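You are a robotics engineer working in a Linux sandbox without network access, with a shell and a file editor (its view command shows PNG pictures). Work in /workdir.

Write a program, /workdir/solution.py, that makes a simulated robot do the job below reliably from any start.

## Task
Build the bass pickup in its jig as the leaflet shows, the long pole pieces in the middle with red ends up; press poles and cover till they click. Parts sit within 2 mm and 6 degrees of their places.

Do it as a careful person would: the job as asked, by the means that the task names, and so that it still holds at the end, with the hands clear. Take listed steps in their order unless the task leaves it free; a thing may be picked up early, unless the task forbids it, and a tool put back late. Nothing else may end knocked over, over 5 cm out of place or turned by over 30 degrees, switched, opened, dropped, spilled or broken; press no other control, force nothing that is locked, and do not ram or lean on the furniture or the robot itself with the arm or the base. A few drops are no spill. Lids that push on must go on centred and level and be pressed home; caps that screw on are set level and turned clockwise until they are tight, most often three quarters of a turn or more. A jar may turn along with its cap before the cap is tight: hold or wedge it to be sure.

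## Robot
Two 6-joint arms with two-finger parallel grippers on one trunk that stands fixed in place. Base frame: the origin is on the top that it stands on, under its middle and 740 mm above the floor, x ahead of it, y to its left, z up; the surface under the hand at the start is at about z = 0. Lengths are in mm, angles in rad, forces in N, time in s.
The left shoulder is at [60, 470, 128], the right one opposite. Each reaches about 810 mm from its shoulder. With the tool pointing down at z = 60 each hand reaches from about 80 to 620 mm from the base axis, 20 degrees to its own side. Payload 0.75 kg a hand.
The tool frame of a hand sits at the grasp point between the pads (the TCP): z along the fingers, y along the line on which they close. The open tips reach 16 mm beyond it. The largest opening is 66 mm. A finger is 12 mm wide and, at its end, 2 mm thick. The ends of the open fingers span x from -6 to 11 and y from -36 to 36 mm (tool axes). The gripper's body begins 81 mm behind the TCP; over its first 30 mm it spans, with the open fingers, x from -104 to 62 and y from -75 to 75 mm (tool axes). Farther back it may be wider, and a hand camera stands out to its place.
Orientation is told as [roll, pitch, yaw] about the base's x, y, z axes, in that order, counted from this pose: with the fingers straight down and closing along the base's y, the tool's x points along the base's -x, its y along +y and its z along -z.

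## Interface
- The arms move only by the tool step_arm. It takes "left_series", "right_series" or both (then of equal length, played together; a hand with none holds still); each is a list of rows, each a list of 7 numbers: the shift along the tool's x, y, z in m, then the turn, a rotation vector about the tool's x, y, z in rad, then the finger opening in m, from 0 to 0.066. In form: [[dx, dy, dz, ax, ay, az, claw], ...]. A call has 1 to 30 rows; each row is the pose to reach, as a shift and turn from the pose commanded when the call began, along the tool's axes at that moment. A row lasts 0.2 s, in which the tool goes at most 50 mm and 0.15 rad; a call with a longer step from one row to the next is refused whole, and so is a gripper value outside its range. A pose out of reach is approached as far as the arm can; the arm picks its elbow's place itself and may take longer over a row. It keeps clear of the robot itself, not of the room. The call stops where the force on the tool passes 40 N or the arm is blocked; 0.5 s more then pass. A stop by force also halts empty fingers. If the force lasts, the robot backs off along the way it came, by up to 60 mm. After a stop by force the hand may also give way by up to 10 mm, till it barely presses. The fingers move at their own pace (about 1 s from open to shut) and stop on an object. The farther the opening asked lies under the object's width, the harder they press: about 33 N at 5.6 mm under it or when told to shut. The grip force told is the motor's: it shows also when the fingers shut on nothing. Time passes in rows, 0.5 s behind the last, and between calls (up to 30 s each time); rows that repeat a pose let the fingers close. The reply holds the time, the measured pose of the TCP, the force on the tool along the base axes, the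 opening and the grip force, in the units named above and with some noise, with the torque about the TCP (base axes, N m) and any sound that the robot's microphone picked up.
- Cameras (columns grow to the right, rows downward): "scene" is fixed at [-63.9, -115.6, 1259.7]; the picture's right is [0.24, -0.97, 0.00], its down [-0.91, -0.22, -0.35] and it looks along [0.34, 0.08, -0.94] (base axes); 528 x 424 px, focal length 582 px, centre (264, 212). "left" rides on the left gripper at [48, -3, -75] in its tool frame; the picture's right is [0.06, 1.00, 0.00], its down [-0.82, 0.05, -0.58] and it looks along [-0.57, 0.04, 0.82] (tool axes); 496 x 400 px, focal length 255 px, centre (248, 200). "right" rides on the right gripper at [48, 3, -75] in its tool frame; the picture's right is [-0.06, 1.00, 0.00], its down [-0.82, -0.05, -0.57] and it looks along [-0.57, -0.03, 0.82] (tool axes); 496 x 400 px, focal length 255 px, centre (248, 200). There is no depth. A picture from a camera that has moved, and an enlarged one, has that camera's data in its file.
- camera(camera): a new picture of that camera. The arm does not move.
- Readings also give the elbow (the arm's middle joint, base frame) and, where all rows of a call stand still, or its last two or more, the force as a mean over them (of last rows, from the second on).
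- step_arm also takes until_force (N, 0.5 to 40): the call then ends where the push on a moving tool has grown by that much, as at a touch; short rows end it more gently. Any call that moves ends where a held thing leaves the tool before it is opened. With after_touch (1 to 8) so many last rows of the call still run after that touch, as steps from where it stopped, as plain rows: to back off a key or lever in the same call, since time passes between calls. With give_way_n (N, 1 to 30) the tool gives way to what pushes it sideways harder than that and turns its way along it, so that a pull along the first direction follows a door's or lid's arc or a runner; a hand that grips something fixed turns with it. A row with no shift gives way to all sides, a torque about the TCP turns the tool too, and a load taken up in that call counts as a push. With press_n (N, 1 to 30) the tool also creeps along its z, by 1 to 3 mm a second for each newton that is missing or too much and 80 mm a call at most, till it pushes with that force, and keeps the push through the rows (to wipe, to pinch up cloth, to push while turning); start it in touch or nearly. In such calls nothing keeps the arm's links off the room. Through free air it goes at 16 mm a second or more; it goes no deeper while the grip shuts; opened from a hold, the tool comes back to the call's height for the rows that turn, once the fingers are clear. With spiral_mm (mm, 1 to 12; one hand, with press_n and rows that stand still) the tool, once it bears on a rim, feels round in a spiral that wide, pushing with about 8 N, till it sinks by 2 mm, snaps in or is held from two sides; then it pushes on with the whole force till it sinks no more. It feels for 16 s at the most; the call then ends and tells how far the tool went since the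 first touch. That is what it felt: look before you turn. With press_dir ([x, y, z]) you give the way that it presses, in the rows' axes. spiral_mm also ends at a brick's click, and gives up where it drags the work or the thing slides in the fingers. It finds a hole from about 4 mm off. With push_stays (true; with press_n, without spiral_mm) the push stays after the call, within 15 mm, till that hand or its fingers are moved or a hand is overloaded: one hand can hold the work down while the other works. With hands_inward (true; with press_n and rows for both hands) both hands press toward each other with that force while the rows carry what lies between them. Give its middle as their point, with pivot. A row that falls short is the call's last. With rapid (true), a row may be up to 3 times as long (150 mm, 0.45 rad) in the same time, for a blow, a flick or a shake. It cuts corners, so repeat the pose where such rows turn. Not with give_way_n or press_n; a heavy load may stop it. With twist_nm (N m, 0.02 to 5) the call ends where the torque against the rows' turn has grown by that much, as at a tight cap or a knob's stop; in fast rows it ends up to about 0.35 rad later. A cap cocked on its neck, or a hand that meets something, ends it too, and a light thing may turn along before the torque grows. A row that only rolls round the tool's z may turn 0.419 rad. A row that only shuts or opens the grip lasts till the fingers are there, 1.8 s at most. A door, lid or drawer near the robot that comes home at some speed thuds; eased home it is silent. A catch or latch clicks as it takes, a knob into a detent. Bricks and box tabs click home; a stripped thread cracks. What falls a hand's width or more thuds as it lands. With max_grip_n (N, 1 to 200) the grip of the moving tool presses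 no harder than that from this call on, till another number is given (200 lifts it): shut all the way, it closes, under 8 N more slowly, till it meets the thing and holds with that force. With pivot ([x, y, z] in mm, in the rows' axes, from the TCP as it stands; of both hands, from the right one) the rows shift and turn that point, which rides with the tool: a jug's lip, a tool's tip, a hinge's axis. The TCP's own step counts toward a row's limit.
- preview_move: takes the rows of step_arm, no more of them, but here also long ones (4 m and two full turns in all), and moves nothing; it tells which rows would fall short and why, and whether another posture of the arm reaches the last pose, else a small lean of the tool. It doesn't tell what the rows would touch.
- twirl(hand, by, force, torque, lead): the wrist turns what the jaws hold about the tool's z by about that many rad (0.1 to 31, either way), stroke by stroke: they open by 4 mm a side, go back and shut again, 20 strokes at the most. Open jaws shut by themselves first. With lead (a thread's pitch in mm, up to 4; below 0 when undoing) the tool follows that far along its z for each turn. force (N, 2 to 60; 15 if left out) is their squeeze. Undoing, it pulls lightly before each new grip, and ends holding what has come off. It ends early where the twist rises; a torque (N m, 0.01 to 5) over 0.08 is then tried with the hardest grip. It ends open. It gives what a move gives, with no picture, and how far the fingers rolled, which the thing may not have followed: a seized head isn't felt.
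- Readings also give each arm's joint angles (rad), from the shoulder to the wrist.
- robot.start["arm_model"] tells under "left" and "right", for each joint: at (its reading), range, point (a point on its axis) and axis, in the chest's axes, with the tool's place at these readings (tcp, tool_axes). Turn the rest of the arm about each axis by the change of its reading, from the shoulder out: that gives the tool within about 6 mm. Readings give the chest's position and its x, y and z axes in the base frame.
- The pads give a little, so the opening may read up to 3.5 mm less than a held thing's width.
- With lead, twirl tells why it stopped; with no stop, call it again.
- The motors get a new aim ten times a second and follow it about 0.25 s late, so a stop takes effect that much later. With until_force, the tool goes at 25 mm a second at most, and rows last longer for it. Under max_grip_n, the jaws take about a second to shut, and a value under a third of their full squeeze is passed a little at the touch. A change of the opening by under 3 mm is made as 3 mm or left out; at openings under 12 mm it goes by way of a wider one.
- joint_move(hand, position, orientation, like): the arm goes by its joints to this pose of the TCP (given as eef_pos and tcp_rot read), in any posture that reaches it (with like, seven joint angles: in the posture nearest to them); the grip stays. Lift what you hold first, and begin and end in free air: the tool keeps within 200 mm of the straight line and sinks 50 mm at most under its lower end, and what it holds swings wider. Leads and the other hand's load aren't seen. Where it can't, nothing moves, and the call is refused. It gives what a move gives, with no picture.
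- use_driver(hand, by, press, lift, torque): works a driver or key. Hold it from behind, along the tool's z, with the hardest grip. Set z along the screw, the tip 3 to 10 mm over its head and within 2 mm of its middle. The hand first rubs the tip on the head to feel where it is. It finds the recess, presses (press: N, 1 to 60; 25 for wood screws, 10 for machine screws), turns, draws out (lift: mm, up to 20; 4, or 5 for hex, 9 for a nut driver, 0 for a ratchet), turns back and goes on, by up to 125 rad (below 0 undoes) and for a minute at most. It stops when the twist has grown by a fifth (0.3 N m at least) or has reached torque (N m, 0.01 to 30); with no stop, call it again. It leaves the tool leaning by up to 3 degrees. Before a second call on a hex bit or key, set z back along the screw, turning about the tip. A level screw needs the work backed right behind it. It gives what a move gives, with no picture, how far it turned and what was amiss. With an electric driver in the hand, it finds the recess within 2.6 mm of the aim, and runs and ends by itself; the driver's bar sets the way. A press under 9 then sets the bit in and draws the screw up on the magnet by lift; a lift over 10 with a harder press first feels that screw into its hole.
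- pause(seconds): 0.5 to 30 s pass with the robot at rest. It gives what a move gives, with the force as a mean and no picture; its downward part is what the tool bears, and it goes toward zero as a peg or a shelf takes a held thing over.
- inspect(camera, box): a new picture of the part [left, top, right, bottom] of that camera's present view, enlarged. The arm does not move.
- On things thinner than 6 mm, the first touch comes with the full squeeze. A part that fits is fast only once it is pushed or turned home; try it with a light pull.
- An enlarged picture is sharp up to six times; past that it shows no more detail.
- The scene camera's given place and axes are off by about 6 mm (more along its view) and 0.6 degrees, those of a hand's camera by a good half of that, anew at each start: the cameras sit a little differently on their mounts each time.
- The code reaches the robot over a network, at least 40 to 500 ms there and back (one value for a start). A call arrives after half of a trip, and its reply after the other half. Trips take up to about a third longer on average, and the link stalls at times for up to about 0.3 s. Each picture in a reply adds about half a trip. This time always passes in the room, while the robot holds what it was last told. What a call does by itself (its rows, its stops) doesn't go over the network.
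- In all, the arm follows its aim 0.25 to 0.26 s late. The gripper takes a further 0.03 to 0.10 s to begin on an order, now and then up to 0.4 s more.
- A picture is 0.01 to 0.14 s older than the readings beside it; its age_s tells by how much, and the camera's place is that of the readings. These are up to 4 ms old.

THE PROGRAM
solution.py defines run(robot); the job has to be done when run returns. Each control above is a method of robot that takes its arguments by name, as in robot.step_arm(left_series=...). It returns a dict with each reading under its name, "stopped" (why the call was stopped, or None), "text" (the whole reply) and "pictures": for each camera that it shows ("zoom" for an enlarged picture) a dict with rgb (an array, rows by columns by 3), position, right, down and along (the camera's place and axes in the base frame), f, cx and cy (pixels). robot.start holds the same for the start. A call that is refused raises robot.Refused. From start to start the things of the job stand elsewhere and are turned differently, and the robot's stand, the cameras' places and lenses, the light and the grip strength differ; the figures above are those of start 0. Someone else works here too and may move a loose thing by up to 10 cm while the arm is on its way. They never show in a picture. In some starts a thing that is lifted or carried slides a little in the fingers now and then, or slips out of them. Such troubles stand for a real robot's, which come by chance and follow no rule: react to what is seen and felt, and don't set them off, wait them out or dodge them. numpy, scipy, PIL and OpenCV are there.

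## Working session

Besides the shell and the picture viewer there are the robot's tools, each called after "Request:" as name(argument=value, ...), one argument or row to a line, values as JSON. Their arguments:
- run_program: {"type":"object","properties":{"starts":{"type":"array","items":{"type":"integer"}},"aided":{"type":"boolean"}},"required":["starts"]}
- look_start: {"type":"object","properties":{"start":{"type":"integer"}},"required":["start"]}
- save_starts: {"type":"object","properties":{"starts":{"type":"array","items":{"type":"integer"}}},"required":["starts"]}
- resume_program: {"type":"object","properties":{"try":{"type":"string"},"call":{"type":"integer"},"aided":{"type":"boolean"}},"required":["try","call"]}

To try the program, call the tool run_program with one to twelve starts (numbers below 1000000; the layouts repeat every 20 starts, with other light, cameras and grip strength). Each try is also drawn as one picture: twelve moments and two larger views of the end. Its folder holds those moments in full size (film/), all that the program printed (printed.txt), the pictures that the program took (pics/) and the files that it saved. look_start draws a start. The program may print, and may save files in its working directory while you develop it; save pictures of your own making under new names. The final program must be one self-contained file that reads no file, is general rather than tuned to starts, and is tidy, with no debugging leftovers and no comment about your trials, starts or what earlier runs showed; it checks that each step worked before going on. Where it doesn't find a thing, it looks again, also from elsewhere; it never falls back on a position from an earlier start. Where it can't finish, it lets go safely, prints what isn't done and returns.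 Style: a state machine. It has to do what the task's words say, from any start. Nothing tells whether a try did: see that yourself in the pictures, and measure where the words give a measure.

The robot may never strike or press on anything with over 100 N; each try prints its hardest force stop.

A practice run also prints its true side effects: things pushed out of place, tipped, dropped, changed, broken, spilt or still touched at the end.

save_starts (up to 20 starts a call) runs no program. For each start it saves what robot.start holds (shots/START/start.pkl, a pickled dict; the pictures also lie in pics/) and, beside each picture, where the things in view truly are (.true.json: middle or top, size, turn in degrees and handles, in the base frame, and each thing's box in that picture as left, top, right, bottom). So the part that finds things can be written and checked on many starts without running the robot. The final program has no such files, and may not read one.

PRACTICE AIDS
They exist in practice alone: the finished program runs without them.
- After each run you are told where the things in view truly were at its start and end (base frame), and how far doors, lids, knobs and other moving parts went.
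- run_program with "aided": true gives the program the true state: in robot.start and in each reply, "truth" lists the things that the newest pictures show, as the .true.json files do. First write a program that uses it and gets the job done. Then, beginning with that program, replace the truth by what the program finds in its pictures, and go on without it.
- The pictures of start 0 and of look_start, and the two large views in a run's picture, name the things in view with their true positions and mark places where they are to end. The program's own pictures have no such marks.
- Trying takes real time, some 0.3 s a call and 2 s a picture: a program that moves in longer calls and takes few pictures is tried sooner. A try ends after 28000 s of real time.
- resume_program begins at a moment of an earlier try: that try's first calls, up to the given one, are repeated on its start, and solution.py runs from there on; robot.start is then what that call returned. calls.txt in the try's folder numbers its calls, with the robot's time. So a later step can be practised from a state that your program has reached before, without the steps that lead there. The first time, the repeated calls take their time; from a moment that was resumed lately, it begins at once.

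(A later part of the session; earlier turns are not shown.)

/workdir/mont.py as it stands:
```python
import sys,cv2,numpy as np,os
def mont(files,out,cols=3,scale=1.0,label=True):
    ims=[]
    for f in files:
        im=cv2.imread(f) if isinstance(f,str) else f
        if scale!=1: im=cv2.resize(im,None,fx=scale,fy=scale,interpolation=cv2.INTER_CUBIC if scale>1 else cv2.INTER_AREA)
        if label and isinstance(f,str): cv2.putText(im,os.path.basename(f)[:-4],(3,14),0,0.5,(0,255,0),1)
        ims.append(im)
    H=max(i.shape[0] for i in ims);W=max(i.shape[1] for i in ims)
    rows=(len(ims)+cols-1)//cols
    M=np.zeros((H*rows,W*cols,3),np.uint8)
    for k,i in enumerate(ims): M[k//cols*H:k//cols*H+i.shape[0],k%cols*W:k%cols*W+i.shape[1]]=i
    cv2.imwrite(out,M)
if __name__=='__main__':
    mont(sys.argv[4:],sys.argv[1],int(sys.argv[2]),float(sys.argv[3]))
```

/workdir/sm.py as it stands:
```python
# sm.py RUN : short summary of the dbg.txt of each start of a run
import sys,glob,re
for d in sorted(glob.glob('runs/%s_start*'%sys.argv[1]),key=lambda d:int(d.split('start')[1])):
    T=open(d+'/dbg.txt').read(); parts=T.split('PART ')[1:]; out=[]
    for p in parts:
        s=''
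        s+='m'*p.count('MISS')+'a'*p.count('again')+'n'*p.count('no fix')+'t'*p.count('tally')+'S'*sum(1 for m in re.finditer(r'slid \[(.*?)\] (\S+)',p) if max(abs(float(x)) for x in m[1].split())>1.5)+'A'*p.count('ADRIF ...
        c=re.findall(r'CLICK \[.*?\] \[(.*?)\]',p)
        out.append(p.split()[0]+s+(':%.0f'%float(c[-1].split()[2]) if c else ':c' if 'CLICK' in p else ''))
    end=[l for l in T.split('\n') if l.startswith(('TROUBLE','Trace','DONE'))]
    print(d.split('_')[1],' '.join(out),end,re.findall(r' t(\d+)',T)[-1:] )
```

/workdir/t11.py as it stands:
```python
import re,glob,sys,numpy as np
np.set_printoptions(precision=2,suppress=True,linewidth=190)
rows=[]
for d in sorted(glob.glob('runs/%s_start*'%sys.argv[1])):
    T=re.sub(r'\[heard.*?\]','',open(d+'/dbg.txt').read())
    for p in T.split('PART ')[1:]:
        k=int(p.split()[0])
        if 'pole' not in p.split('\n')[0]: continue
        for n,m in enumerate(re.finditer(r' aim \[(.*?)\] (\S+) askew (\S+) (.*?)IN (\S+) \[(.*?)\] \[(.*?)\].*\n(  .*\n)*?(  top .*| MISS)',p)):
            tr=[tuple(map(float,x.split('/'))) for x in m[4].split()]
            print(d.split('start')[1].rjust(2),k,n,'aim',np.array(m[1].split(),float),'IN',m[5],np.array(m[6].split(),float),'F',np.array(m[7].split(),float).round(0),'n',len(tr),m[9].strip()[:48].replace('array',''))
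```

Request:
run_program(
  starts=[0,5,7,17,9,10,14,1,8,18],
)

```text
start 0: the program ran to its end; ended at 993 s after 1062 calls; force stops 0; side effects: none; picture: runs/033_start0/film.png
truly, at the start (base frame, mm): pickup coil middle [393.0, -140.0, 18.0], turned -3.0 degrees; pickup coil middle [486.0, -223.0, 18.0], turned -98.0 degrees; short pole piece middle [380.0, 165.0, 23.0], turned -90.0 degrees; long pole piece middle [425.0, 165.0, 25.0], turned -90.0 degrees; long pole piece middle [335.0, 165.0, 25.0], turned -90.0 degrees; short pole piece middle [380.0, 81.0, 23.0], turned -90.0 degrees; short pole piece middle [425.0, 81.0, 23.0], turned -90.0 degrees; long pole piece middle [380.0, 123.0, 25.0], turned -90.0 degrees; long pole piece middle [425.0, 123.0, 25.0], turned -90.0 degrees; short pole piece middle [335.0, 123.0, 23.0], turned -90.0 degrees; pickup cover middle [211.0, -132.0, 18.0], turned -89.0 degrees; pickup baseplate middle [345.0, -50.0, 29.0], turned -90.0 degrees; pickup project board middle [365.0, -50.0, 16.0], turned -90.0 degrees; pickup leaflet middle [636.0, -56.0, 133.0], turned -88.0 degrees; tour t-shirt middle [364.0, 436.0, 35.0], its own corners (two of the hem, then the upper outer ends) [[388.0, 376.0, 1.0], [341.0, 427.0, 1.0], [375.0, 542.0, 1.0], [403.0, 460.0, 1.0]], the middle of its top edge [386.0, 452.0, 77.0], 17% lying open
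truly, at the end (base frame, mm): pickup coil middle [333.0, -49.0, 39.0], turned 90.0 degrees; pickup coil middle [358.0, -49.0, 39.0], turned -90.0 degrees; short pole piece middle [358.0, -78.0, 39.0], turned -90.0 degrees; long pole piece middle [333.0, -40.0, 41.0], turned -90.0 degrees; long pole piece middle [358.0, -40.0, 41.0], turned -89.0 degrees; short pole piece middle [358.0, -21.0, 39.0], turned -109.0 degrees; short pole piece middle [333.0, -21.0, 39.0], turned -90.0 degrees; long pole piece middle [358.0, -59.0, 41.0], turned -91.0 degrees; long pole piece middle [333.0, -59.0, 41.0], turned -90.0 degrees; short pole piece middle [333.0, -78.0, 39.0], turned -80.0 degrees; pickup cover middle [345.0, -49.0, 38.0], turned -90.0 degrees; tour t-shirt middle [364.0, 436.0, 35.0], its own corners (two of the hem, then the upper outer ends) [[388.0, 376.0, 1.0], [341.0, 427.0, 1.0], [375.0, 542.0, 1.0], [403.0, 460.0, 1.0]], the middle of its top edge [386.0, 452.0, 77.0], 17% lying open; orange patch plug middle [292.0, -489.0, 7.0], turned 172.0 degrees; red patch plug middle [253.0, -489.0, 7.0], turned 8.0 degrees; orange patch plug middle [328.0, -489.0, 7.0], turned 11.0 degrees; red patch plug middle [217.0, -489.0, 7.0], turned 155.0 degrees

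start 5: the program ran to its end; ended at 1353 s after 1138 calls; force stops 0; side effects: none; picture: runs/033_start5/film.png
truly, at the start (base frame, mm): pickup coil middle [452.0, 27.0, 18.0], turned 11.0 degrees; pickup coil middle [468.0, -190.0, 18.0], turned 105.0 degrees; short pole piece middle [380.0, 215.0, 23.0], turned -90.0 degrees; long pole piece middle [425.0, 215.0, 25.0], turned -90.0 degrees; long pole piece middle [335.0, 215.0, 25.0], turned -90.0 degrees; short pole piece middle [380.0, 131.0, 23.0], turned -90.0 degrees; short pole piece middle [425.0, 131.0, 23.0], turned -90.0 degrees; long pole piece middle [380.0, 173.0, 25.0], turned -90.0 degrees; long pole piece middle [425.0, 173.0, 25.0], turned -90.0 degrees; short pole piece middle [335.0, 173.0, 23.0], turned -90.0 degrees; pickup cover middle [205.0, -116.0, 18.0], turned 111.0 degrees; pickup baseplate middle [345.0, 0.0, 29.0], turned -90.0 degrees; pickup project board middle [365.0, 0.0, 16.0], turned -90.0 degrees; tour t-shirt middle [364.0, 486.0, 35.0], its own corners (two of the hem, then the upper outer ends) [[388.0, 426.0, 1.0], [341.0, 477.0, 1.0], [375.0, 592.0, 1.0], [403.0, 510.0, 1.0]], the middle of its top edge [386.0, 502.0, 77.0], 17% lying open; pickup leaflet middle [636.0, -20.0, 133.0], turned -90.0 degrees; orange patch plug middle [328.0, -439.0, 7.0], turned 11.0 degrees
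truly, at the end (base frame, mm): pickup coil middle [358.0, 0.0, 39.0], turned -90.0 degrees; pickup coil middle [333.0, 1.0, 39.0], turned 90.0 degrees; short pole piece middle [358.0, -28.0, 39.0], turned -86.0 degrees; long pole piece middle [333.0, 10.0, 41.0], turned -89.0 degrees; long pole piece middle [358.0, 10.0, 41.0], turned -90.0 degrees; short pole piece middle [358.0, 29.0, 39.0], turned -90.0 degrees; short pole piece middle [333.0, 29.0, 39.0], turned -90.0 degrees; long pole piece middle [358.0, -9.0, 41.0], turned -90.0 degrees; long pole piece middle [333.0, -9.0, 41.0], turned -90.0 degrees; short pole piece middle [333.0, -28.0, 39.0], turned -92.0 degrees; pickup cover middle [345.0, 0.0, 38.0], turned 90.0 degrees; orange patch plug middle [292.0, -439.0, 7.0], turned 172.0 degrees; red patch plug middle [253.0, -439.0, 7.0], turned 8.0 degrees; tour t-shirt middle [364.0, 486.0, 35.0], its own corners (two of the hem, then the upper outer ends) [[388.0, 426.0, 1.0], [341.0, 477.0, 1.0], [375.0, 592.0, 1.0], [403.0, 510.0, 1.0]], the middle of its top edge [386.0, 502.0, 77.0], 17% lying open; orange patch plug middle [328.0, -439.0, 7.0], turned 11.0 degrees; red patch plug middle [217.0, -439.0, 7.0], turned 155.0 degrees

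start 7: the program ran to its end; ended at 905 s after 1138 calls; force stops 0; side effects: none; picture: runs/033_start7/film.png
truly, at the start (base frame, mm): pickup coil middle [481.0, 10.0, 18.0], turned -11.0 degrees; pickup coil middle [378.0, -215.0, 18.0], turned -95.0 degrees; short pole piece middle [380.0, 165.0, 23.0], turned -90.0 degrees; long pole piece middle [425.0, 165.0, 25.0], turned -90.0 degrees; long pole piece middle [335.0, 165.0, 25.0], turned -90.0 degrees; short pole piece middle [380.0, 81.0, 23.0], turned -90.0 degrees; short pole piece middle [425.0, 81.0, 23.0], turned -90.0 degrees; long pole piece middle [380.0, 123.0, 25.0], turned -90.0 degrees; long pole piece middle [425.0, 123.0, 25.0], turned -90.0 degrees; short pole piece middle [335.0, 123.0, 23.0], turned -90.0 degrees; pickup cover middle [258.0, -202.0, 22.0], turned 108.0 degrees; pickup baseplate middle [345.0, -50.0, 29.0], turned -90.0 degrees; pickup project board middle [365.0, -50.0, 16.0], turned -90.0 degrees; tour t-shirt middle [364.0, 436.0, 35.0], its own corners (two of the hem, then the upper outer ends) [[388.0, 376.0, 1.0], [341.0, 427.0, 1.0], [375.0, 542.0, 1.0], [403.0, 460.0, 1.0]], the middle of its top edge [386.0, 452.0, 77.0], 17% lying open; pickup leaflet middle [635.0, -50.0, 133.0], turned -90.0 degrees
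truly, at the end (base frame, mm): pickup coil middle [333.0, -49.0, 39.0], turned -89.0 degrees; pickup coil middle [357.0, -49.0, 39.0], turned -89.0 degrees; short pole piece middle [358.0, -78.0, 39.0], turned -64.0 degrees; long pole piece middle [332.0, -40.0, 41.0], turned -113.0 degrees; long pole piece middle [357.0, -40.0, 41.0], turned -89.0 degrees; short pole piece middle [357.0, -21.0, 39.0], turned -88.0 degrees; short pole piece middle [332.0, -21.0, 39.0], turned -89.0 degrees; long pole piece middle [358.0, -59.0, 41.0], turned -89.0 degrees; long pole piece middle [333.0, -59.0, 41.0], turned -88.0 degrees; short pole piece middle [333.0, -78.0, 39.0], turned -87.0 degrees; pickup cover middle [345.0, -50.0, 38.0], turned 91.0 degrees; tour t-shirt middle [364.0, 436.0, 35.0], its own corners (two of the hem, then the upper outer ends) [[388.0, 376.0, 1.0], [341.0, 427.0, 1.0], [375.0, 542.0, 1.0], [403.0, 460.0, 1.0]], the middle of its top edge [386.0, 452.0, 77.0], 17% lying open; orange patch plug middle [292.0, -489.0, 7.0], turned 172.0 degrees; red patch plug middle [253.0, -489.0, 7.0], turned 8.0 degrees; orange patch plug middle [328.0, -489.0, 7.0], turned 11.0 degrees; pickup baseplate middle [345.0, -50.0, 29.0], turned -90.0 degrees

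start 17: the program ran to its end; ended at 615 s after 553 calls; force stops 0; side effects: none; picture: runs/033_start17/film.png
truly, at the start (base frame, mm): pickup coil middle [471.0, -142.0, 18.0], turned -133.0 degrees; pickup coil middle [448.0, -261.0, 18.0], turned 12.0 degrees; short pole piece middle [380.0, 165.0, 23.0], turned -90.0 degrees; long pole piece middle [425.0, 165.0, 25.0], turned -90.0 degrees; long pole piece middle [335.0, 165.0, 25.0], turned -90.0 degrees; short pole piece middle [380.0, 81.0, 23.0], turned -90.0 degrees; short pole piece middle [425.0, 81.0, 23.0], turned -90.0 degrees; long pole piece middle [380.0, 123.0, 25.0], turned -90.0 degrees; long pole piece middle [459.0, 93.0, 17.0], turned -18.0 degrees; short pole piece middle [335.0, 123.0, 23.0], turned -90.0 degrees; pickup cover middle [205.0, -245.0, 17.0], turned 88.0 degrees; pickup baseplate middle [345.0, -50.0, 29.0], turned -90.0 degrees; pickup project board middle [365.0, -50.0, 16.0], turned -90.0 degrees; tour t-shirt middle [364.0, 436.0, 35.0], its own corners (two of the hem, then the upper outer ends) [[388.0, 376.0, 1.0], [341.0, 427.0, 1.0], [375.0, 542.0, 1.0], [403.0, 460.0, 1.0]], the middle of its top edge [386.0, 452.0, 77.0], 17% lying open; pickup leaflet middle [641.0, -78.0, 133.0], turned -89.0 degrees
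truly, at the end (base frame, mm): pickup coil middle [471.0, -142.0, 18.0], turned -133.0 degrees; pickup coil middle [448.0, -261.0, 18.0], turned 12.0 degrees; short pole piece middle [380.0, 165.0, 23.0], turned -90.0 degrees; long pole piece middle [357.0, -40.0, 41.0], turned -90.0 degrees; long pole piece middle [332.0, -59.0, 41.0], turned -90.0 degrees; short pole piece middle [380.0, 81.0, 23.0], turned -90.0 degrees; short pole piece middle [425.0, 81.0, 23.0], turned -90.0 degrees; long pole piece middle [357.0, -59.0, 41.0], turned -89.0 degrees; long pole piece middle [264.0, 151.0, 17.0], turned 180.0 degrees; short pole piece middle [335.0, 123.0, 23.0], turned -90.0 degrees; pickup cover middle [205.0, -245.0, 17.0], turned 88.0 degrees; orange patch plug middle [292.0, -489.0, 7.0], turned 172.0 degrees; red patch plug middle [253.0, -489.0, 7.0], turned 8.0 degrees; orange patch plug middle [328.0, -489.0, 7.0], turned 11.0 degrees; red patch plug middle [217.0, -489.0, 7.0], turned 155.0 degrees; pickup baseplate middle [344.0, -49.0, 29.0], turned -90.0 degrees

start 9: the program ran to its end; ended at 1429 s after 1195 calls; force stops 0; side effects: none; picture: runs/033_start9/film.png
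truly, at the start (base frame, mm): pickup coil middle [401.0, -192.0, 18.0], turned 20.0 degrees; pickup coil middle [477.0, 5.0, 18.0], turned -169.0 degrees; short pole piece middle [380.0, 165.0, 23.0], turned -90.0 degrees; long pole piece middle [425.0, 165.0, 25.0], turned -90.0 degrees; long pole piece middle [335.0, 165.0, 25.0], turned -90.0 degrees; short pole piece middle [380.0, 81.0, 23.0], turned -90.0 degrees; short pole piece middle [425.0, 81.0, 23.0], turned -90.0 degrees; long pole piece middle [380.0, 123.0, 25.0], turned -90.0 degrees; long pole piece middle [425.0, 123.0, 25.0], turned -90.0 degrees; short pole piece middle [335.0, 123.0, 23.0], turned -90.0 degrees; pickup cover middle [266.0, -284.0, 22.0], turned 180.0 degrees; pickup baseplate middle [345.0, -50.0, 29.0], turned -90.0 degrees; pickup project board middle [365.0, -50.0, 16.0], turned -90.0 degrees; tour t-shirt middle [364.0, 436.0, 35.0], its own corners (two of the hem, then the upper outer ends) [[388.0, 376.0, 1.0], [341.0, 427.0, 1.0], [375.0, 542.0, 1.0], [403.0, 460.0, 1.0]], the middle of its top edge [386.0, 452.0, 77.0], 17% lying open; pickup leaflet middle [637.0, -37.0, 133.0], turned -89.0 degrees; orange patch plug middle [328.0, -489.0, 7.0], turned 11.0 degrees
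truly, at the end (base frame, mm): pickup coil middle [332.0, -51.0, 39.0], turned 90.0 degrees; pickup coil middle [358.0, -50.0, 39.0], turned -90.0 degrees; short pole piece middle [357.0, -79.0, 39.0], turned -71.0 degrees; long pole piece middle [332.0, -41.0, 41.0], turned -90.0 degrees; long pole piece middle [357.0, -41.0, 41.0], turned -113.0 degrees; short pole piece middle [357.0, -22.0, 39.0], turned -90.0 degrees; short pole piece middle [332.0, -22.0, 39.0], turned -90.0 degrees; long pole piece middle [357.0, -60.0, 41.0], turned -91.0 degrees; long pole piece middle [332.0, -60.0, 41.0], turned -107.0 degrees; short pole piece middle [332.0, -79.0, 39.0], turned -86.0 degrees; pickup cover middle [266.0, -284.0, 22.0], turned 180.0 degrees; tour t-shirt middle [364.0, 436.0, 35.0], its own corners (two of the hem, then the upper outer ends) [[388.0, 376.0, 1.0], [341.0, 427.0, 1.0], [375.0, 542.0, 1.0], [403.0, 460.0, 1.0]], the middle of its top edge [386.0, 452.0, 77.0], 17% lying open; red patch plug middle [253.0, -489.0, 7.0], turned 8.0 degrees; orange patch plug middle [292.0, -489.0, 7.0], turned 172.0 degrees; red patch plug middle [217.0, -489.0, 7.0], turned 155.0 degrees; orange patch plug middle [328.0, -489.0, 7.0], turned 11.0 degrees

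start 10: the program ran to its end; ended at 960 s after 1153 calls; force stops 0; side effects: none; picture: runs/033_start10/film.png
truly, at the start (base frame, mm): pickup coil middle [487.0, -133.0, 18.0], turned 127.0 degrees; pickup coil middle [468.0, 90.0, 18.0], turned 100.0 degrees; short pole piece middle [380.0, 165.0, 23.0], turned -90.0 degrees; long pole piece middle [425.0, 165.0, 25.0], turned -90.0 degrees; long pole piece middle [335.0, 165.0, 25.0], turned -90.0 degrees; short pole piece middle [380.0, 81.0, 23.0], turned -90.0 degrees; short pole piece middle [425.0, 81.0, 23.0], turned -90.0 degrees; long pole piece middle [380.0, 123.0, 25.0], turned -90.0 degrees; long pole piece middle [425.0, 123.0, 25.0], turned -90.0 degrees; short pole piece middle [335.0, 123.0, 23.0], turned -90.0 degrees; pickup cover middle [228.0, -174.0, 22.0], turned -169.0 degrees; pickup baseplate middle [345.0, -50.0, 29.0], turned -90.0 degrees; pickup project board middle [365.0, -50.0, 16.0], turned -90.0 degrees; pickup leaflet middle [635.0, -50.0, 133.0], turned -90.0 degrees; tour t-shirt middle [364.0, 436.0, 35.0], its own corners (two of the hem, then the upper outer ends) [[388.0, 376.0, 1.0], [341.0, 427.0, 1.0], [375.0, 542.0, 1.0], [403.0, 460.0, 1.0]], the middle of its top edge [386.0, 452.0, 77.0], 17% lying open; orange patch plug middle [328.0, -489.0, 7.0], turned 11.0 degrees
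truly, at the end (base frame, mm): pickup coil middle [358.0, -51.0, 39.0], turned 90.0 degrees; pickup coil middle [333.0, -51.0, 39.0], turned 90.0 degrees; short pole piece middle [358.0, -79.0, 39.0], turned -89.0 degrees; long pole piece middle [333.0, -41.0, 41.0], turned -89.0 degrees; long pole piece middle [358.0, -41.0, 41.0], turned -90.0 degrees; short pole piece middle [358.0, -22.0, 39.0], turned -93.0 degrees; short pole piece middle [333.0, -22.0, 39.0], turned -90.0 degrees; long pole piece middle [358.0, -60.0, 41.0], turned -91.0 degrees; long pole piece middle [333.0, -60.0, 41.0], turned -90.0 degrees; short pole piece middle [333.0, -79.0, 39.0], turned -90.0 degrees; pickup cover middle [345.0, -51.0, 38.0], turned -90.0 degrees; tour t-shirt middle [364.0, 436.0, 35.0], its own corners (two of the hem, then the upper outer ends) [[388.0, 376.0, 1.0], [341.0, 427.0, 1.0], [375.0, 542.0, 1.0], [403.0, 460.0, 1.0]], the middle of its top edge [386.0, 452.0, 77.0], 17% lying open; orange patch plug middle [292.0, -489.0, 7.0], turned 172.0 degrees; orange patch plug middle [328.0, -489.0, 7.0], turned 11.0 degrees; red patch plug middle [253.0, -489.0, 7.0], turned 8.0 degrees; red patch plug middle [217.0, -489.0, 7.0], turned 155.0 degrees

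start 14: the program ran to its end; ended at 971 s after 1077 calls; force stops 0; side effects: none; picture: runs/033_start14/film.png
truly, at the start (base frame, mm): pickup coil middle [483.0, 96.0, 18.0], turned 126.0 degrees; pickup coil middle [489.0, -98.0, 18.0], turned -48.0 degrees; short pole piece middle [380.0, 165.0, 23.0], turned -90.0 degrees; long pole piece middle [425.0, 165.0, 25.0], turned -90.0 degrees; long pole piece middle [335.0, 165.0, 25.0], turned -90.0 degrees; short pole piece middle [380.0, 81.0, 23.0], turned -90.0 degrees; short pole piece middle [425.0, 81.0, 23.0], turned -90.0 degrees; long pole piece middle [380.0, 123.0, 25.0], turned -90.0 degrees; long pole piece middle [425.0, 123.0, 25.0], turned -90.0 degrees; short pole piece middle [335.0, 123.0, 23.0], turned -90.0 degrees; pickup cover middle [261.0, -304.0, 22.0], turned -102.0 degrees; pickup baseplate middle [345.0, -50.0, 29.0], turned -90.0 degrees; pickup project board middle [365.0, -50.0, 16.0], turned -90.0 degrees; pickup leaflet middle [635.0, -50.0, 133.0], turned -90.0 degrees; tour t-shirt middle [364.0, 436.0, 35.0], its own corners (two of the hem, then the upper outer ends) [[388.0, 376.0, 1.0], [341.0, 427.0, 1.0], [375.0, 542.0, 1.0], [403.0, 460.0, 1.0]], the middle of its top edge [386.0, 452.0, 77.0], 17% lying open
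truly, at the end (base frame, mm): pickup coil middle [332.0, -51.0, 39.0], turned 90.0 degrees; pickup coil middle [357.0, -50.0, 39.0], turned -90.0 degrees; short pole piece middle [357.0, -79.0, 39.0], turned -90.0 degrees; long pole piece middle [332.0, -41.0, 41.0], turned -89.0 degrees; long pole piece middle [357.0, -41.0, 41.0], turned -89.0 degrees; short pole piece middle [357.0, -22.0, 39.0], turned -89.0 degrees; short pole piece middle [332.0, -22.0, 39.0], turned -89.0 degrees; long pole piece middle [357.0, -60.0, 41.0], turned -84.0 degrees; long pole piece middle [332.0, -60.0, 41.0], turned -69.0 degrees; short pole piece middle [332.0, -79.0, 39.0], turned -90.0 degrees; pickup cover middle [344.0, -50.0, 38.0], turned -90.0 degrees; tour t-shirt middle [364.0, 436.0, 35.0], its own corners (two of the hem, then the upper outer ends) [[388.0, 376.0, 1.0], [341.0, 427.0, 1.0], [375.0, 542.0, 1.0], [403.0, 460.0, 1.0]], the middle of its top edge [386.0, 452.0, 77.0], 17% lying open; orange patch plug middle [292.0, -489.0, 7.0], turned 172.0 degrees; orange patch plug middle [328.0, -489.0, 7.0], turned 11.0 degrees; red patch plug middle [253.0, -489.0, 7.0], turned 8.0 degrees; orange patch lead middle [310.0, -600.0, 3.0]

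start 1: the program ran to its end; ended at 913 s after 1104 calls; force stops 0; side effects: none; picture: runs/033_start1/film.png
truly, at the start (base frame, mm): pickup coil middle [455.0, 8.0, 18.0], turned -61.0 degrees; pickup coil middle [449.0, -99.0, 18.0], turned -15.0 degrees; short pole piece middle [380.0, 165.0, 23.0], turned -90.0 degrees; long pole piece middle [425.0, 165.0, 25.0], turned -90.0 degrees; long pole piece middle [335.0, 165.0, 25.0], turned -90.0 degrees; short pole piece middle [380.0, 81.0, 23.0], turned -90.0 degrees; long pole piece middle [380.0, 123.0, 25.0], turned -90.0 degrees; long pole piece middle [425.0, 123.0, 25.0], turned -90.0 degrees; short pole piece middle [335.0, 123.0, 23.0], turned -90.0 degrees; pickup cover middle [226.0, -181.0, 22.0], turned -127.0 degrees; pickup baseplate middle [345.0, -50.0, 29.0], turned -90.0 degrees; pickup project board middle [365.0, -50.0, 16.0], turned -90.0 degrees; tour t-shirt middle [364.0, 436.0, 35.0], its own corners (two of the hem, then the upper outer ends) [[388.0, 376.0, 1.0], [341.0, 427.0, 1.0], [375.0, 542.0, 1.0], [403.0, 460.0, 1.0]], the middle of its top edge [386.0, 452.0, 77.0], 17% lying open; pickup leaflet middle [627.0, -70.0, 133.0], turned -90.0 degrees
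truly, at the end (base frame, mm): pickup coil middle [333.0, -49.0, 39.0], turned -90.0 degrees; pickup coil middle [358.0, -49.0, 39.0], turned 90.0 degrees; short pole piece middle [358.0, -78.0, 39.0], turned -90.0 degrees; long pole piece middle [333.0, -40.0, 41.0], turned -90.0 degrees; long pole piece middle [358.0, -40.0, 41.0], turned -90.0 degrees; short pole piece middle [358.0, -21.0, 39.0], turned -90.0 degrees; short pole piece middle [333.0, -21.0, 39.0], turned -90.0 degrees; long pole piece middle [358.0, -59.0, 41.0], turned -90.0 degrees; long pole piece middle [333.0, -59.0, 41.0], turned -90.0 degrees; short pole piece middle [333.0, -78.0, 39.0], turned -90.0 degrees; pickup cover middle [345.0, -49.0, 38.0], turned -91.0 degrees; tour t-shirt middle [364.0, 436.0, 35.0], its own corners (two of the hem, then the upper outer ends) [[388.0, 376.0, 1.0], [341.0, 427.0, 1.0], [375.0, 542.0, 1.0], [403.0, 460.0, 1.0]], the middle of its top edge [386.0, 452.0, 77.0], 17% lying open; orange patch plug middle [292.0, -489.0, 7.0], turned 172.0 degrees; orange patch plug middle [328.0, -489.0, 7.0], turned 11.0 degrees; red patch plug middle [253.0, -489.0, 7.0], turned 8.0 degrees; red patch plug middle [217.0, -489.0, 7.0], turned 155.0 degrees

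start 8: the program ran to its end; ended at 1146 s after 1080 calls; force stops 0; side effects: none; picture: runs/033_start8/film.png
truly, at the start (base frame, mm): pickup coil middle [330.0, -308.0, 18.0], turned -49.0 degrees; pickup coil middle [430.0, -168.0, 18.0], turned 143.0 degrees; short pole piece middle [330.0, 115.0, 23.0], turned -90.0 degrees; long pole piece middle [375.0, 115.0, 25.0], turned -90.0 degrees; long pole piece middle [285.0, 115.0, 25.0], turned -90.0 degrees; short pole piece middle [330.0, 31.0, 23.0], turned -90.0 degrees; short pole piece middle [375.0, 31.0, 23.0], turned -90.0 degrees; long pole piece middle [330.0, 73.0, 25.0], turned -90.0 degrees; long pole piece middle [375.0, 73.0, 25.0], turned -90.0 degrees; short pole piece middle [285.0, 73.0, 23.0], turned -90.0 degrees; pickup baseplate middle [295.0, -100.0, 29.0], turned -90.0 degrees; pickup project board middle [315.0, -100.0, 16.0], turned -90.0 degrees; pickup leaflet middle [591.0, -99.0, 133.0], turned -90.0 degrees; tour t-shirt middle [314.0, 386.0, 35.0], its own corners (two of the hem, then the upper outer ends) [[338.0, 326.0, 1.0], [291.0, 377.0, 1.0], [325.0, 492.0, 1.0], [353.0, 410.0, 1.0]], the middle of its top edge [336.0, 402.0, 77.0], 17% lying open
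truly, at the end (base frame, mm): pickup coil middle [282.0, -100.0, 39.0], turned 90.0 degrees; pickup coil middle [307.0, -100.0, 39.0], turned 90.0 degrees; short pole piece middle [307.0, -129.0, 39.0], turned -89.0 degrees; long pole piece middle [282.0, -91.0, 41.0], turned -91.0 degrees; long pole piece middle [307.0, -91.0, 41.0], turned -90.0 degrees; short pole piece middle [307.0, -72.0, 39.0], turned -91.0 degrees; short pole piece middle [282.0, -72.0, 39.0], turned -89.0 degrees; long pole piece middle [307.0, -110.0, 41.0], turned -90.0 degrees; long pole piece middle [282.0, -110.0, 41.0], turned -90.0 degrees; short pole piece middle [282.0, -129.0, 39.0], turned -90.0 degrees; pickup cover middle [295.0, -100.0, 38.0], turned 90.0 degrees; tour t-shirt middle [314.0, 386.0, 35.0], its own corners (two of the hem, then the upper outer ends) [[338.0, 326.0, 1.0], [291.0, 377.0, 1.0], [325.0, 492.0, 1.0], [353.0, 410.0, 1.0]], the middle of its top edge [336.0, 402.0, 77.0], 17% lying open; pickup baseplate middle [295.0, -100.0, 29.0], turned -90.0 degrees; pickup project board middle [315.0, -100.0, 16.0], turned -90.0 degrees; pickup leaflet middle [591.0, -99.0, 133.0], turned -90.0 degrees

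start 18: the program ran to its end; ended at 1179 s after 1169 calls; force stops 0; side effects: none; picture: runs/033_start18/film.png
truly, at the start (base frame, mm): pickup coil middle [432.0, -126.0, 18.0], turned -110.0 degrees; pickup coil middle [358.0, -309.0, 18.0], turned -153.0 degrees; short pole piece middle [330.0, 115.0, 23.0], turned -90.0 degrees; long pole piece middle [375.0, 115.0, 25.0], turned -90.0 degrees; long pole piece middle [285.0, 115.0, 25.0], turned -90.0 degrees; short pole piece middle [330.0, 31.0, 23.0], turned -90.0 degrees; short pole piece middle [375.0, 31.0, 23.0], turned -90.0 degrees; long pole piece middle [330.0, 73.0, 25.0], turned -90.0 degrees; long pole piece middle [375.0, 73.0, 25.0], turned -90.0 degrees; short pole piece middle [285.0, 73.0, 23.0], turned -90.0 degrees; pickup cover middle [235.0, -367.0, 20.0], turned -88.0 degrees; pickup baseplate middle [295.0, -100.0, 29.0], turned -90.0 degrees; pickup project board middle [315.0, -100.0, 16.0], turned -90.0 degrees; pickup leaflet middle [588.0, -174.0, 133.0], turned -91.0 degrees; tour t-shirt middle [314.0, 386.0, 35.0], its own corners (two of the hem, then the upper outer ends) [[338.0, 326.0, 1.0], [291.0, 377.0, 1.0], [325.0, 492.0, 1.0], [353.0, 410.0, 1.0]], the middle of its top edge [336.0, 402.0, 77.0], 17% lying open
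truly, at the end (base frame, mm): pickup coil middle [307.0, -100.0, 39.0], turned -90.0 degrees; pickup coil middle [282.0, -100.0, 39.0], turned -89.0 degrees; short pole piece middle [307.0, -128.0, 39.0], turned -88.0 degrees; long pole piece middle [282.0, -90.0, 41.0], turned -89.0 degrees; long pole piece middle [307.0, -90.0, 41.0], turned -88.0 degrees; short pole piece middle [307.0, -71.0, 39.0], turned -88.0 degrees; short pole piece middle [282.0, -71.0, 39.0], turned -90.0 degrees; long pole piece middle [307.0, -109.0, 41.0], turned -80.0 degrees; long pole piece middle [282.0, -109.0, 41.0], turned -90.0 degrees; short pole piece middle [282.0, -128.0, 39.0], turned -90.0 degrees; pickup cover middle [295.0, -100.0, 38.0], turned -89.0 degrees; tour t-shirt middle [314.0, 386.0, 35.0], its own corners (two of the hem, then the upper outer ends) [[338.0, 326.0, 1.0], [291.0, 377.0, 1.0], [325.0, 492.0, 1.0], [353.0, 410.0, 1.0]], the middle of its top edge [336.0, 402.0, 77.0], 17% lying open; pickup baseplate middle [295.0, -100.0, 29.0], turned -90.0 degrees; orange patch plug middle [278.0, -539.0, 7.0], turned 11.0 degrees; orange patch plug middle [242.0, -539.0, 7.0], turned 172.0 degrees; red patch plug middle [203.0, -539.0, 7.0], turned 8.0 degrees
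```

```bash
cd /workdir && cp -r src tmp/src_033 && python3 sm.py 033 && python3 t11.py 033 | tail -20
```

```text
start0 0:13 1:10 2:10 3:10 4:8 5:10 6:10 7:7 8 9annS 10S:22 ['DONE #164 t988'] ['988']
start1 0:8 1:8 2:10 3:5 4t:9 5m:14 6:11 7:9 8 9mn 10:18 ['DONE #172 t908'] ['908']
start5 0:13 1:10 2:12 3:14 4m:10 5:11 6:9 7:12 8SS 9 10m:22 ['DONE #168 t1347'] ['1347']
start7 0:12 1a:6 2:13 3a:9 4:16 5a:11 6a:2 7:8 8 9mS 10nn:15 ['DONE #175 t901'] ['901']
start8 0:17 1:12 2:6 3:8 4:9 5a:8 6a:6 7:8 8 9tttttQ 10:25 ['DONE #171 t1140'] ['1140']
start9 0:10 1m:12 2:13 3m:13 4:16 5:10 6:8 7m:9 8tttttSAL 9 10nnnnnntttttttttt ["TROUBLE no cover is in sight ['find'] #202 t1426"] ['1426']
start10 0:12 1:10 2:9 3:9 4tt:5 5:15 6m:12 7:7 8 9ttttttttttttttttttttttttttttttttttttttttttttttttttttttS 10n:23 ['DONE #183 t956'] ['956']
start14 0:9 1:12 2:6 3:9 4:11 5:10 6:13 7:6 8 9nttttttttttttttttttttttttttttttttttttttttttttttttttttttttttttS 10:30 ['DONE #173 t966'] ['966']
start17 0:6 1:8 2:5 3aaaaaD ["TROUBLE too many tries to find a long pole ['find'] #109 t607"] ['607']
start18 0:11 1:11 2a:8 3a:9 4a:7 5a:14 6:6 7:11 8AL 9S 10tttttttttttttttAL:19 ['DONE #187 t1174'] ['1174']
 7 7 0 aim [-0.58 -1.36] IN 3.2 [ 0.86 -0.02] F [ 3. -5.  7.] n 5 top (([ 0.95, -0.02,  1.33]), 0.3)
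 8 0 0 aim [0.12 0.52] IN 3.6 [-0.12 -0.58] F [ 1. -4.  5.] n 8 top (([-0.1 , -0.39,  0.8 ]), 1.5)
 8 1 0 aim [0.31 0.26] IN 4.0 [-0.19 -0.37] F [ 3. -4.  6.] n 5 top (([-0.34, -0.83,  0.24]), 0.7)
 8 2 0 aim [-0.21  0.23] IN 3.8 [ 0.31 -0.42] F [ 1. -1.  4.] n 6 top (([ 0.34, -1.33,  0.29]), 0.9)
 8 3 0 aim [0.68 0.33] IN 4.2 [-0.57 -0.26] F [ 2. -3.  5.] n 5 top (([-0.6 , -0.79,  0.23]), 0.3)
 8 4 0 aim [0.27 0.77] IN 3.8 [-0.02 -0.05] F [ 2. -4.  0.] n 12 top (([-0.02,  0.86,  0.9 ]), 1.0)
 8 5 0 aim [-0.14 -0.1 ] IN 3.1 [ 0.71 -0.58] F [  6. -13.   3.] n 11 top (([ 0.54, -0.53,  1.13]), 2.0)
 8 6 0 aim [-0.66  0.13] IN 3.6 [ 0.33 -0.25] F [ 2. -1.  6.] n 5 top (([ 0.4 , -0.19,  0.91]), 0.2)
 8 7 0 aim [ 0.11 -0.26] IN 3.2 [ 0.17 -0.21] F [-1. -0.  6.] n 4 top (([ 0.17, -0.55,  1.57]), 0.4)
 9 0 0 aim [-0.31  0.6 ] IN 3.1 [-0.6  -0.32] F [ 4. -6.  0.] n 13 top (([-1.01, -0.51,  1.19]), 1.1)
 9 1 0 aim [0.88 0.2 ] IN 1.8 [ 0.48 -2.22] F [  9. -14.  11.] n 9 MISS
 9 1 1 aim [-0.55  0.43] IN 3.7 [ 0.09 -0.91] F [  9. -15.   4.] n 13 top (([-0.13, -0.54,  0.6 ]), 1.2)
 9 2 0 aim [0.8  0.41] IN 4.0 [ 0.19 -0.12] F [ 7. -9.  2.] n 12 top (([-0.24, -0.06,  0.31]), 1.7)
 9 3 0 aim [0.09 0.6 ] IN 1.5 [ 0.69 -1.03] F [ 5. -4. 12.] n 12 MISS
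 9 3 1 aim [-1.03  0.24] IN 3.7 [ 0.4  -0.55] F [ 2. -4.  6.] n 5 top (([ 0.4 , -0.35,  0.64]), 0.7)
 9 4 0 aim [-0.33  0.33] IN 3.7 [-0.33  0.4 ] F [ 11. -18.   4.] n 11 top (([-0.76,  0.68,  0.69]), 3.7)
 9 5 0 aim [-0.72  0.24] IN 2.8 [ 0.23 -0.41] F [ 10. -14.  11.] n 31 top (([-0.29,  0.36,  2.  ]), 3.5)
 9 6 0 aim [ 0.15 -0.22] IN 3.7 [-0.59  0.36] F [-1.  2.  4.] n 3 top (([-0.52,  0.3 ,  0.72]), 0.3)
 9 7 0 aim [-0.1   0.55] IN 1.0 [ 1.07 -0.98] F [ 5. -4. 13.] n 4 MISS
 9 7 1 aim [-0.31 -0.42] IN 3.5 [ 0.01 -0.15] F [ 2. -1.  6.] n 4 top (([-0.12,  0.35,  0.82]), 1.1)
```

```bash
cd /workdir && awk '/PART 3/,0' runs/033_start17/dbg.txt | cut -c1-220 | head -90; echo ======; awk '/PART 10/,0' runs/033_start9/dbg.txt | cut -c1-200 | head -70
```

```text
PART 3 long pole #54 t284
 hold left lean -1.82 [-2.13  0.   13.  ] 2.0 at [116.91 156.46  16.74] tilt 90.0 #56 t287
 fix left [-3.46 -3.12 -0.11] #57 t298
  again (array([-1.14, -1.19,  0.  ]), 32.744230259268164) 0.09206348066828973
 grasp [-0.9  -0.67  0.  ] -0.1 #60 t305
  slid [-1.18  0.08  1.4 ] -0.0 #61 t326
 fix left [ 1.6   4.28 -0.43] #62 t331
 SETDOWN [-80.08 195.24  30.63] lean -1.82 #62 t331
-1.4/5 -0.5/5 1.3/9  rest -1.3 [ 4.1 -5.4  8.8] #63 t340
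 hold left lean 1.03 [-0.93  0.   13.  ] 8.0 at [-80.52 187.53  15.28] tilt 90.0 #63 t340
  GONE #65 t372
 hold left lean 1.03 [-0.93  0.   13.  ] 8.0 at [-81.03 188.61  16.74] tilt 90.0 #67 t381
  again (array([-2.19, -1.37,  0.  ]), 31.67835895258441) 0.3149040296930343
  again (array([-1.22, -1.4 ,  0.  ]), 32.77935054526655) 0.32663778207477295
  again (array([ 0.77, -0.87,  0.  ]), 32.50094905496787) 0.2625892345131982
  again (array([0.08, 1.11, 0.  ]), 31.834940338034862) 0.2582839518581225
  GONE #77 t431
 hold left lean 1.03 [-0.93 -0.   13.  ] 8.0 at [-80.84 188.64  16.74] tilt 90.0 #79 t439
  GONE #81 t453
 hold left lean 1.03 [-0.93 -0.   13.  ] 8.0 at [-80.91 188.64  16.74] tilt 90.0 #83 t461
  GONE #85 t475
 hold left lean 1.03 [-0.93 -0.   13.  ] 8.0 at [-80.9  188.58  16.74] tilt 90.0 #87 t483
  GONE #89 t497
 hold left lean 1.03 [-0.93 -0.   13.  ] 8.0 at [-80.84 188.75  16.74] tilt 90.0 #91 t505
  GONE #93 t519
 hold left lean 1.03 [-0.93 -0.   13.  ] 8.0 at [-80.87 188.62  16.74] tilt 90.0 #95 t527
  GONE #97 t541
 hold left lean 1.03 [-0.93  0.   13.  ] 8.0 at [-80.93 188.65  16.74] tilt 90.0 #99 t549
  GONE #101 t563
 hold left lean 1.03 [-0.93  0.   13.  ] 8.0 at [-80.95 188.63  16.74] tilt 90.0 #103 t572
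  GONE #105 t585
 hold left lean 1.03 [-0.93  0.   13.  ] 8.0 at [-80.63 188.62  16.74] tilt 90.0 #107 t594
  GONE #109 t607
TROUBLE too many tries to find a long pole ['find'] #109 t607
======
PART 10 cover #170 t1298
 no fix [[0, 0], [0, 0], [0, 0], [0, 0]] #175 t1320
 no fix [[0, 0], [0, 0], [0, 0], [0, 0]] #175 t1320
 fix right [ 2.08  3.42 -0.68] #176 t1325
 no fix [[0, 0], [0, 0], [112, 226], [0, 183]] #178 t1332
 fix right [-1.23 -5.78 -1.29] #179 t1338
  slab tally [[41, 146], [85, 292], [34, 110]] #182 t1347
  slab tally [[38, 146], [60, 292], [33, 108]] #182 t1347
  slab tally [[38, 146], [66, 292], [31, 112]] #182 t1347
  slab tally [[39, 146], [56, 292], [32, 104]] #182 t1347
  slab tally [[29, 146], [19, 292], [38, 110]] #182 t1347
 fix left [-0.69 -3.66 -1.99] #183 t1355
 no fix [[0, 0], [0, 0], [0, 0], [0, 0]] #191 t1382
 no fix [[0, 0], [0, 0], [0, 0], [0, 0]] #191 t1382
 no fix [[0, 0], [0, 0], [0, 98], [98, 113]] #195 t1399
 fix right [-2.24 -4.15 -1.12] #195 t1399
  slab tally [[76, 146], [97, 292], [26, 112]] #198 t1408
  slab tally [[21, 146], [62, 292], [25, 107]] #198 t1408
  slab tally [[39, 146], [98, 292], [19, 108]] #198 t1408
  slab tally [[34, 146], [57, 292], [34, 105]] #198 t1408
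  slab tally [[26, 146], [55, 292], [33, 111]] #198 t1408
TROUBLE no cover is in sight ['find'] #202 t1426
```

```bash
cd /workdir && cat lib.py ov2.py && python3 ov2.py 4 033_start9:170,171,172,173,174,175,176,177,178,179,180,181
```

```text
import glob,pickle
for _f in sorted(glob.glob('/workdir/src/[a-y]_*.py')): exec(compile(open(_f).read(),_f,'exec'))
np.set_printoptions(precision=2,suppress=True,linewidth=170)
def load(path):
    L=pickle.load(open(path if path.endswith('.pkl') else path+'/log.pkl','rb'))
    for e in L:
        if 'png' in e: e['rgb']=cv2.imdecode(e['png'],1); e['board']=e['board'] and Pose(*e['board'])
        if 'rgb' in e: e['cam']=Pose(*e['cam']); e['tool']=Pose(*e['tool'])
    return L
def view_of(e,hide=True):
    v=View(e,e['cam'])
    if hide:
        for B in finger_bodies(e['gap']): v.hide(e['tool'](B))
    return v
import mont
def draw(v,edges,pose=None,img=None,col=(0,255,0)):
    img=np.clip(v.rgb,0,255).astype(np.uint8).copy() if img is None else img
    for e in edges:
        e=e[0] if isinstance(e,tuple) else e
        P=e[:,:3] if pose is None else pose(e[:,:3])
        for u in v.project(P):
            if 0<=u[0]<img.shape[1]-1 and 0<=u[1]<img.shape[0]-1: img[int(round(u[1])),int(round(u[0]))]=col
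    return img
def thawed(o):
    if isinstance(o,str) and o.startswith('__part__'): return globals()[o[8:]]
    if isinstance(o,dict):
        d={k:thawed(v) for k,v in o.items() if k!='__cls__'}
        if '__cls__' in o:
            x=object.__new__(globals()[o['__cls__']]); vars(x).update(d); return x
        return d
    if isinstance(o,(list,tuple)): return type(o)(thawed(v) for v in o)
    return o
def save(ims,cols=4,sc=1): mont.mont([im[...,::-1] for im in ims],'/workdir/tmp/m.png',cols,sc)
note=lambda:''
# ov2.py RUN:idx ... cols : overlays from several runs
from lib import *
import sys
ims=[]; cache={}
for a in sys.argv[2:]:
    run,idx=a.split(':'); L=cache.setdefault(run,None) or load('runs/'+run); cache[run]=L
    for i in map(int,idx.split(',')):
        e=L[i]; v=view_of(e); j=thawed(L[min(i+1,len(L)-1)]['job']); j0=thawed(e['job']); img=None
        part=j0['part']; held=j['held'] if j['held'] is not None else j0['held']
        if held is not None:
            P=e['tool']@held; img=draw(v,part.edges(P.inverse()(v.pose.p)),P)
        if e['board']: img=draw(v,plate_edges(e['board'].inverse()(v.pose.p)),e['board'],img,(255,0,255))
        if img is None: img=v.rgb.astype(np.uint8).copy()
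        cv2.putText(img,'%s %d %s'%(run[-6:],i,e['tag']),(3,16),0,.6,(0,255,0),1); ims.append(img)
save(ims,int(sys.argv[1]),1)
```

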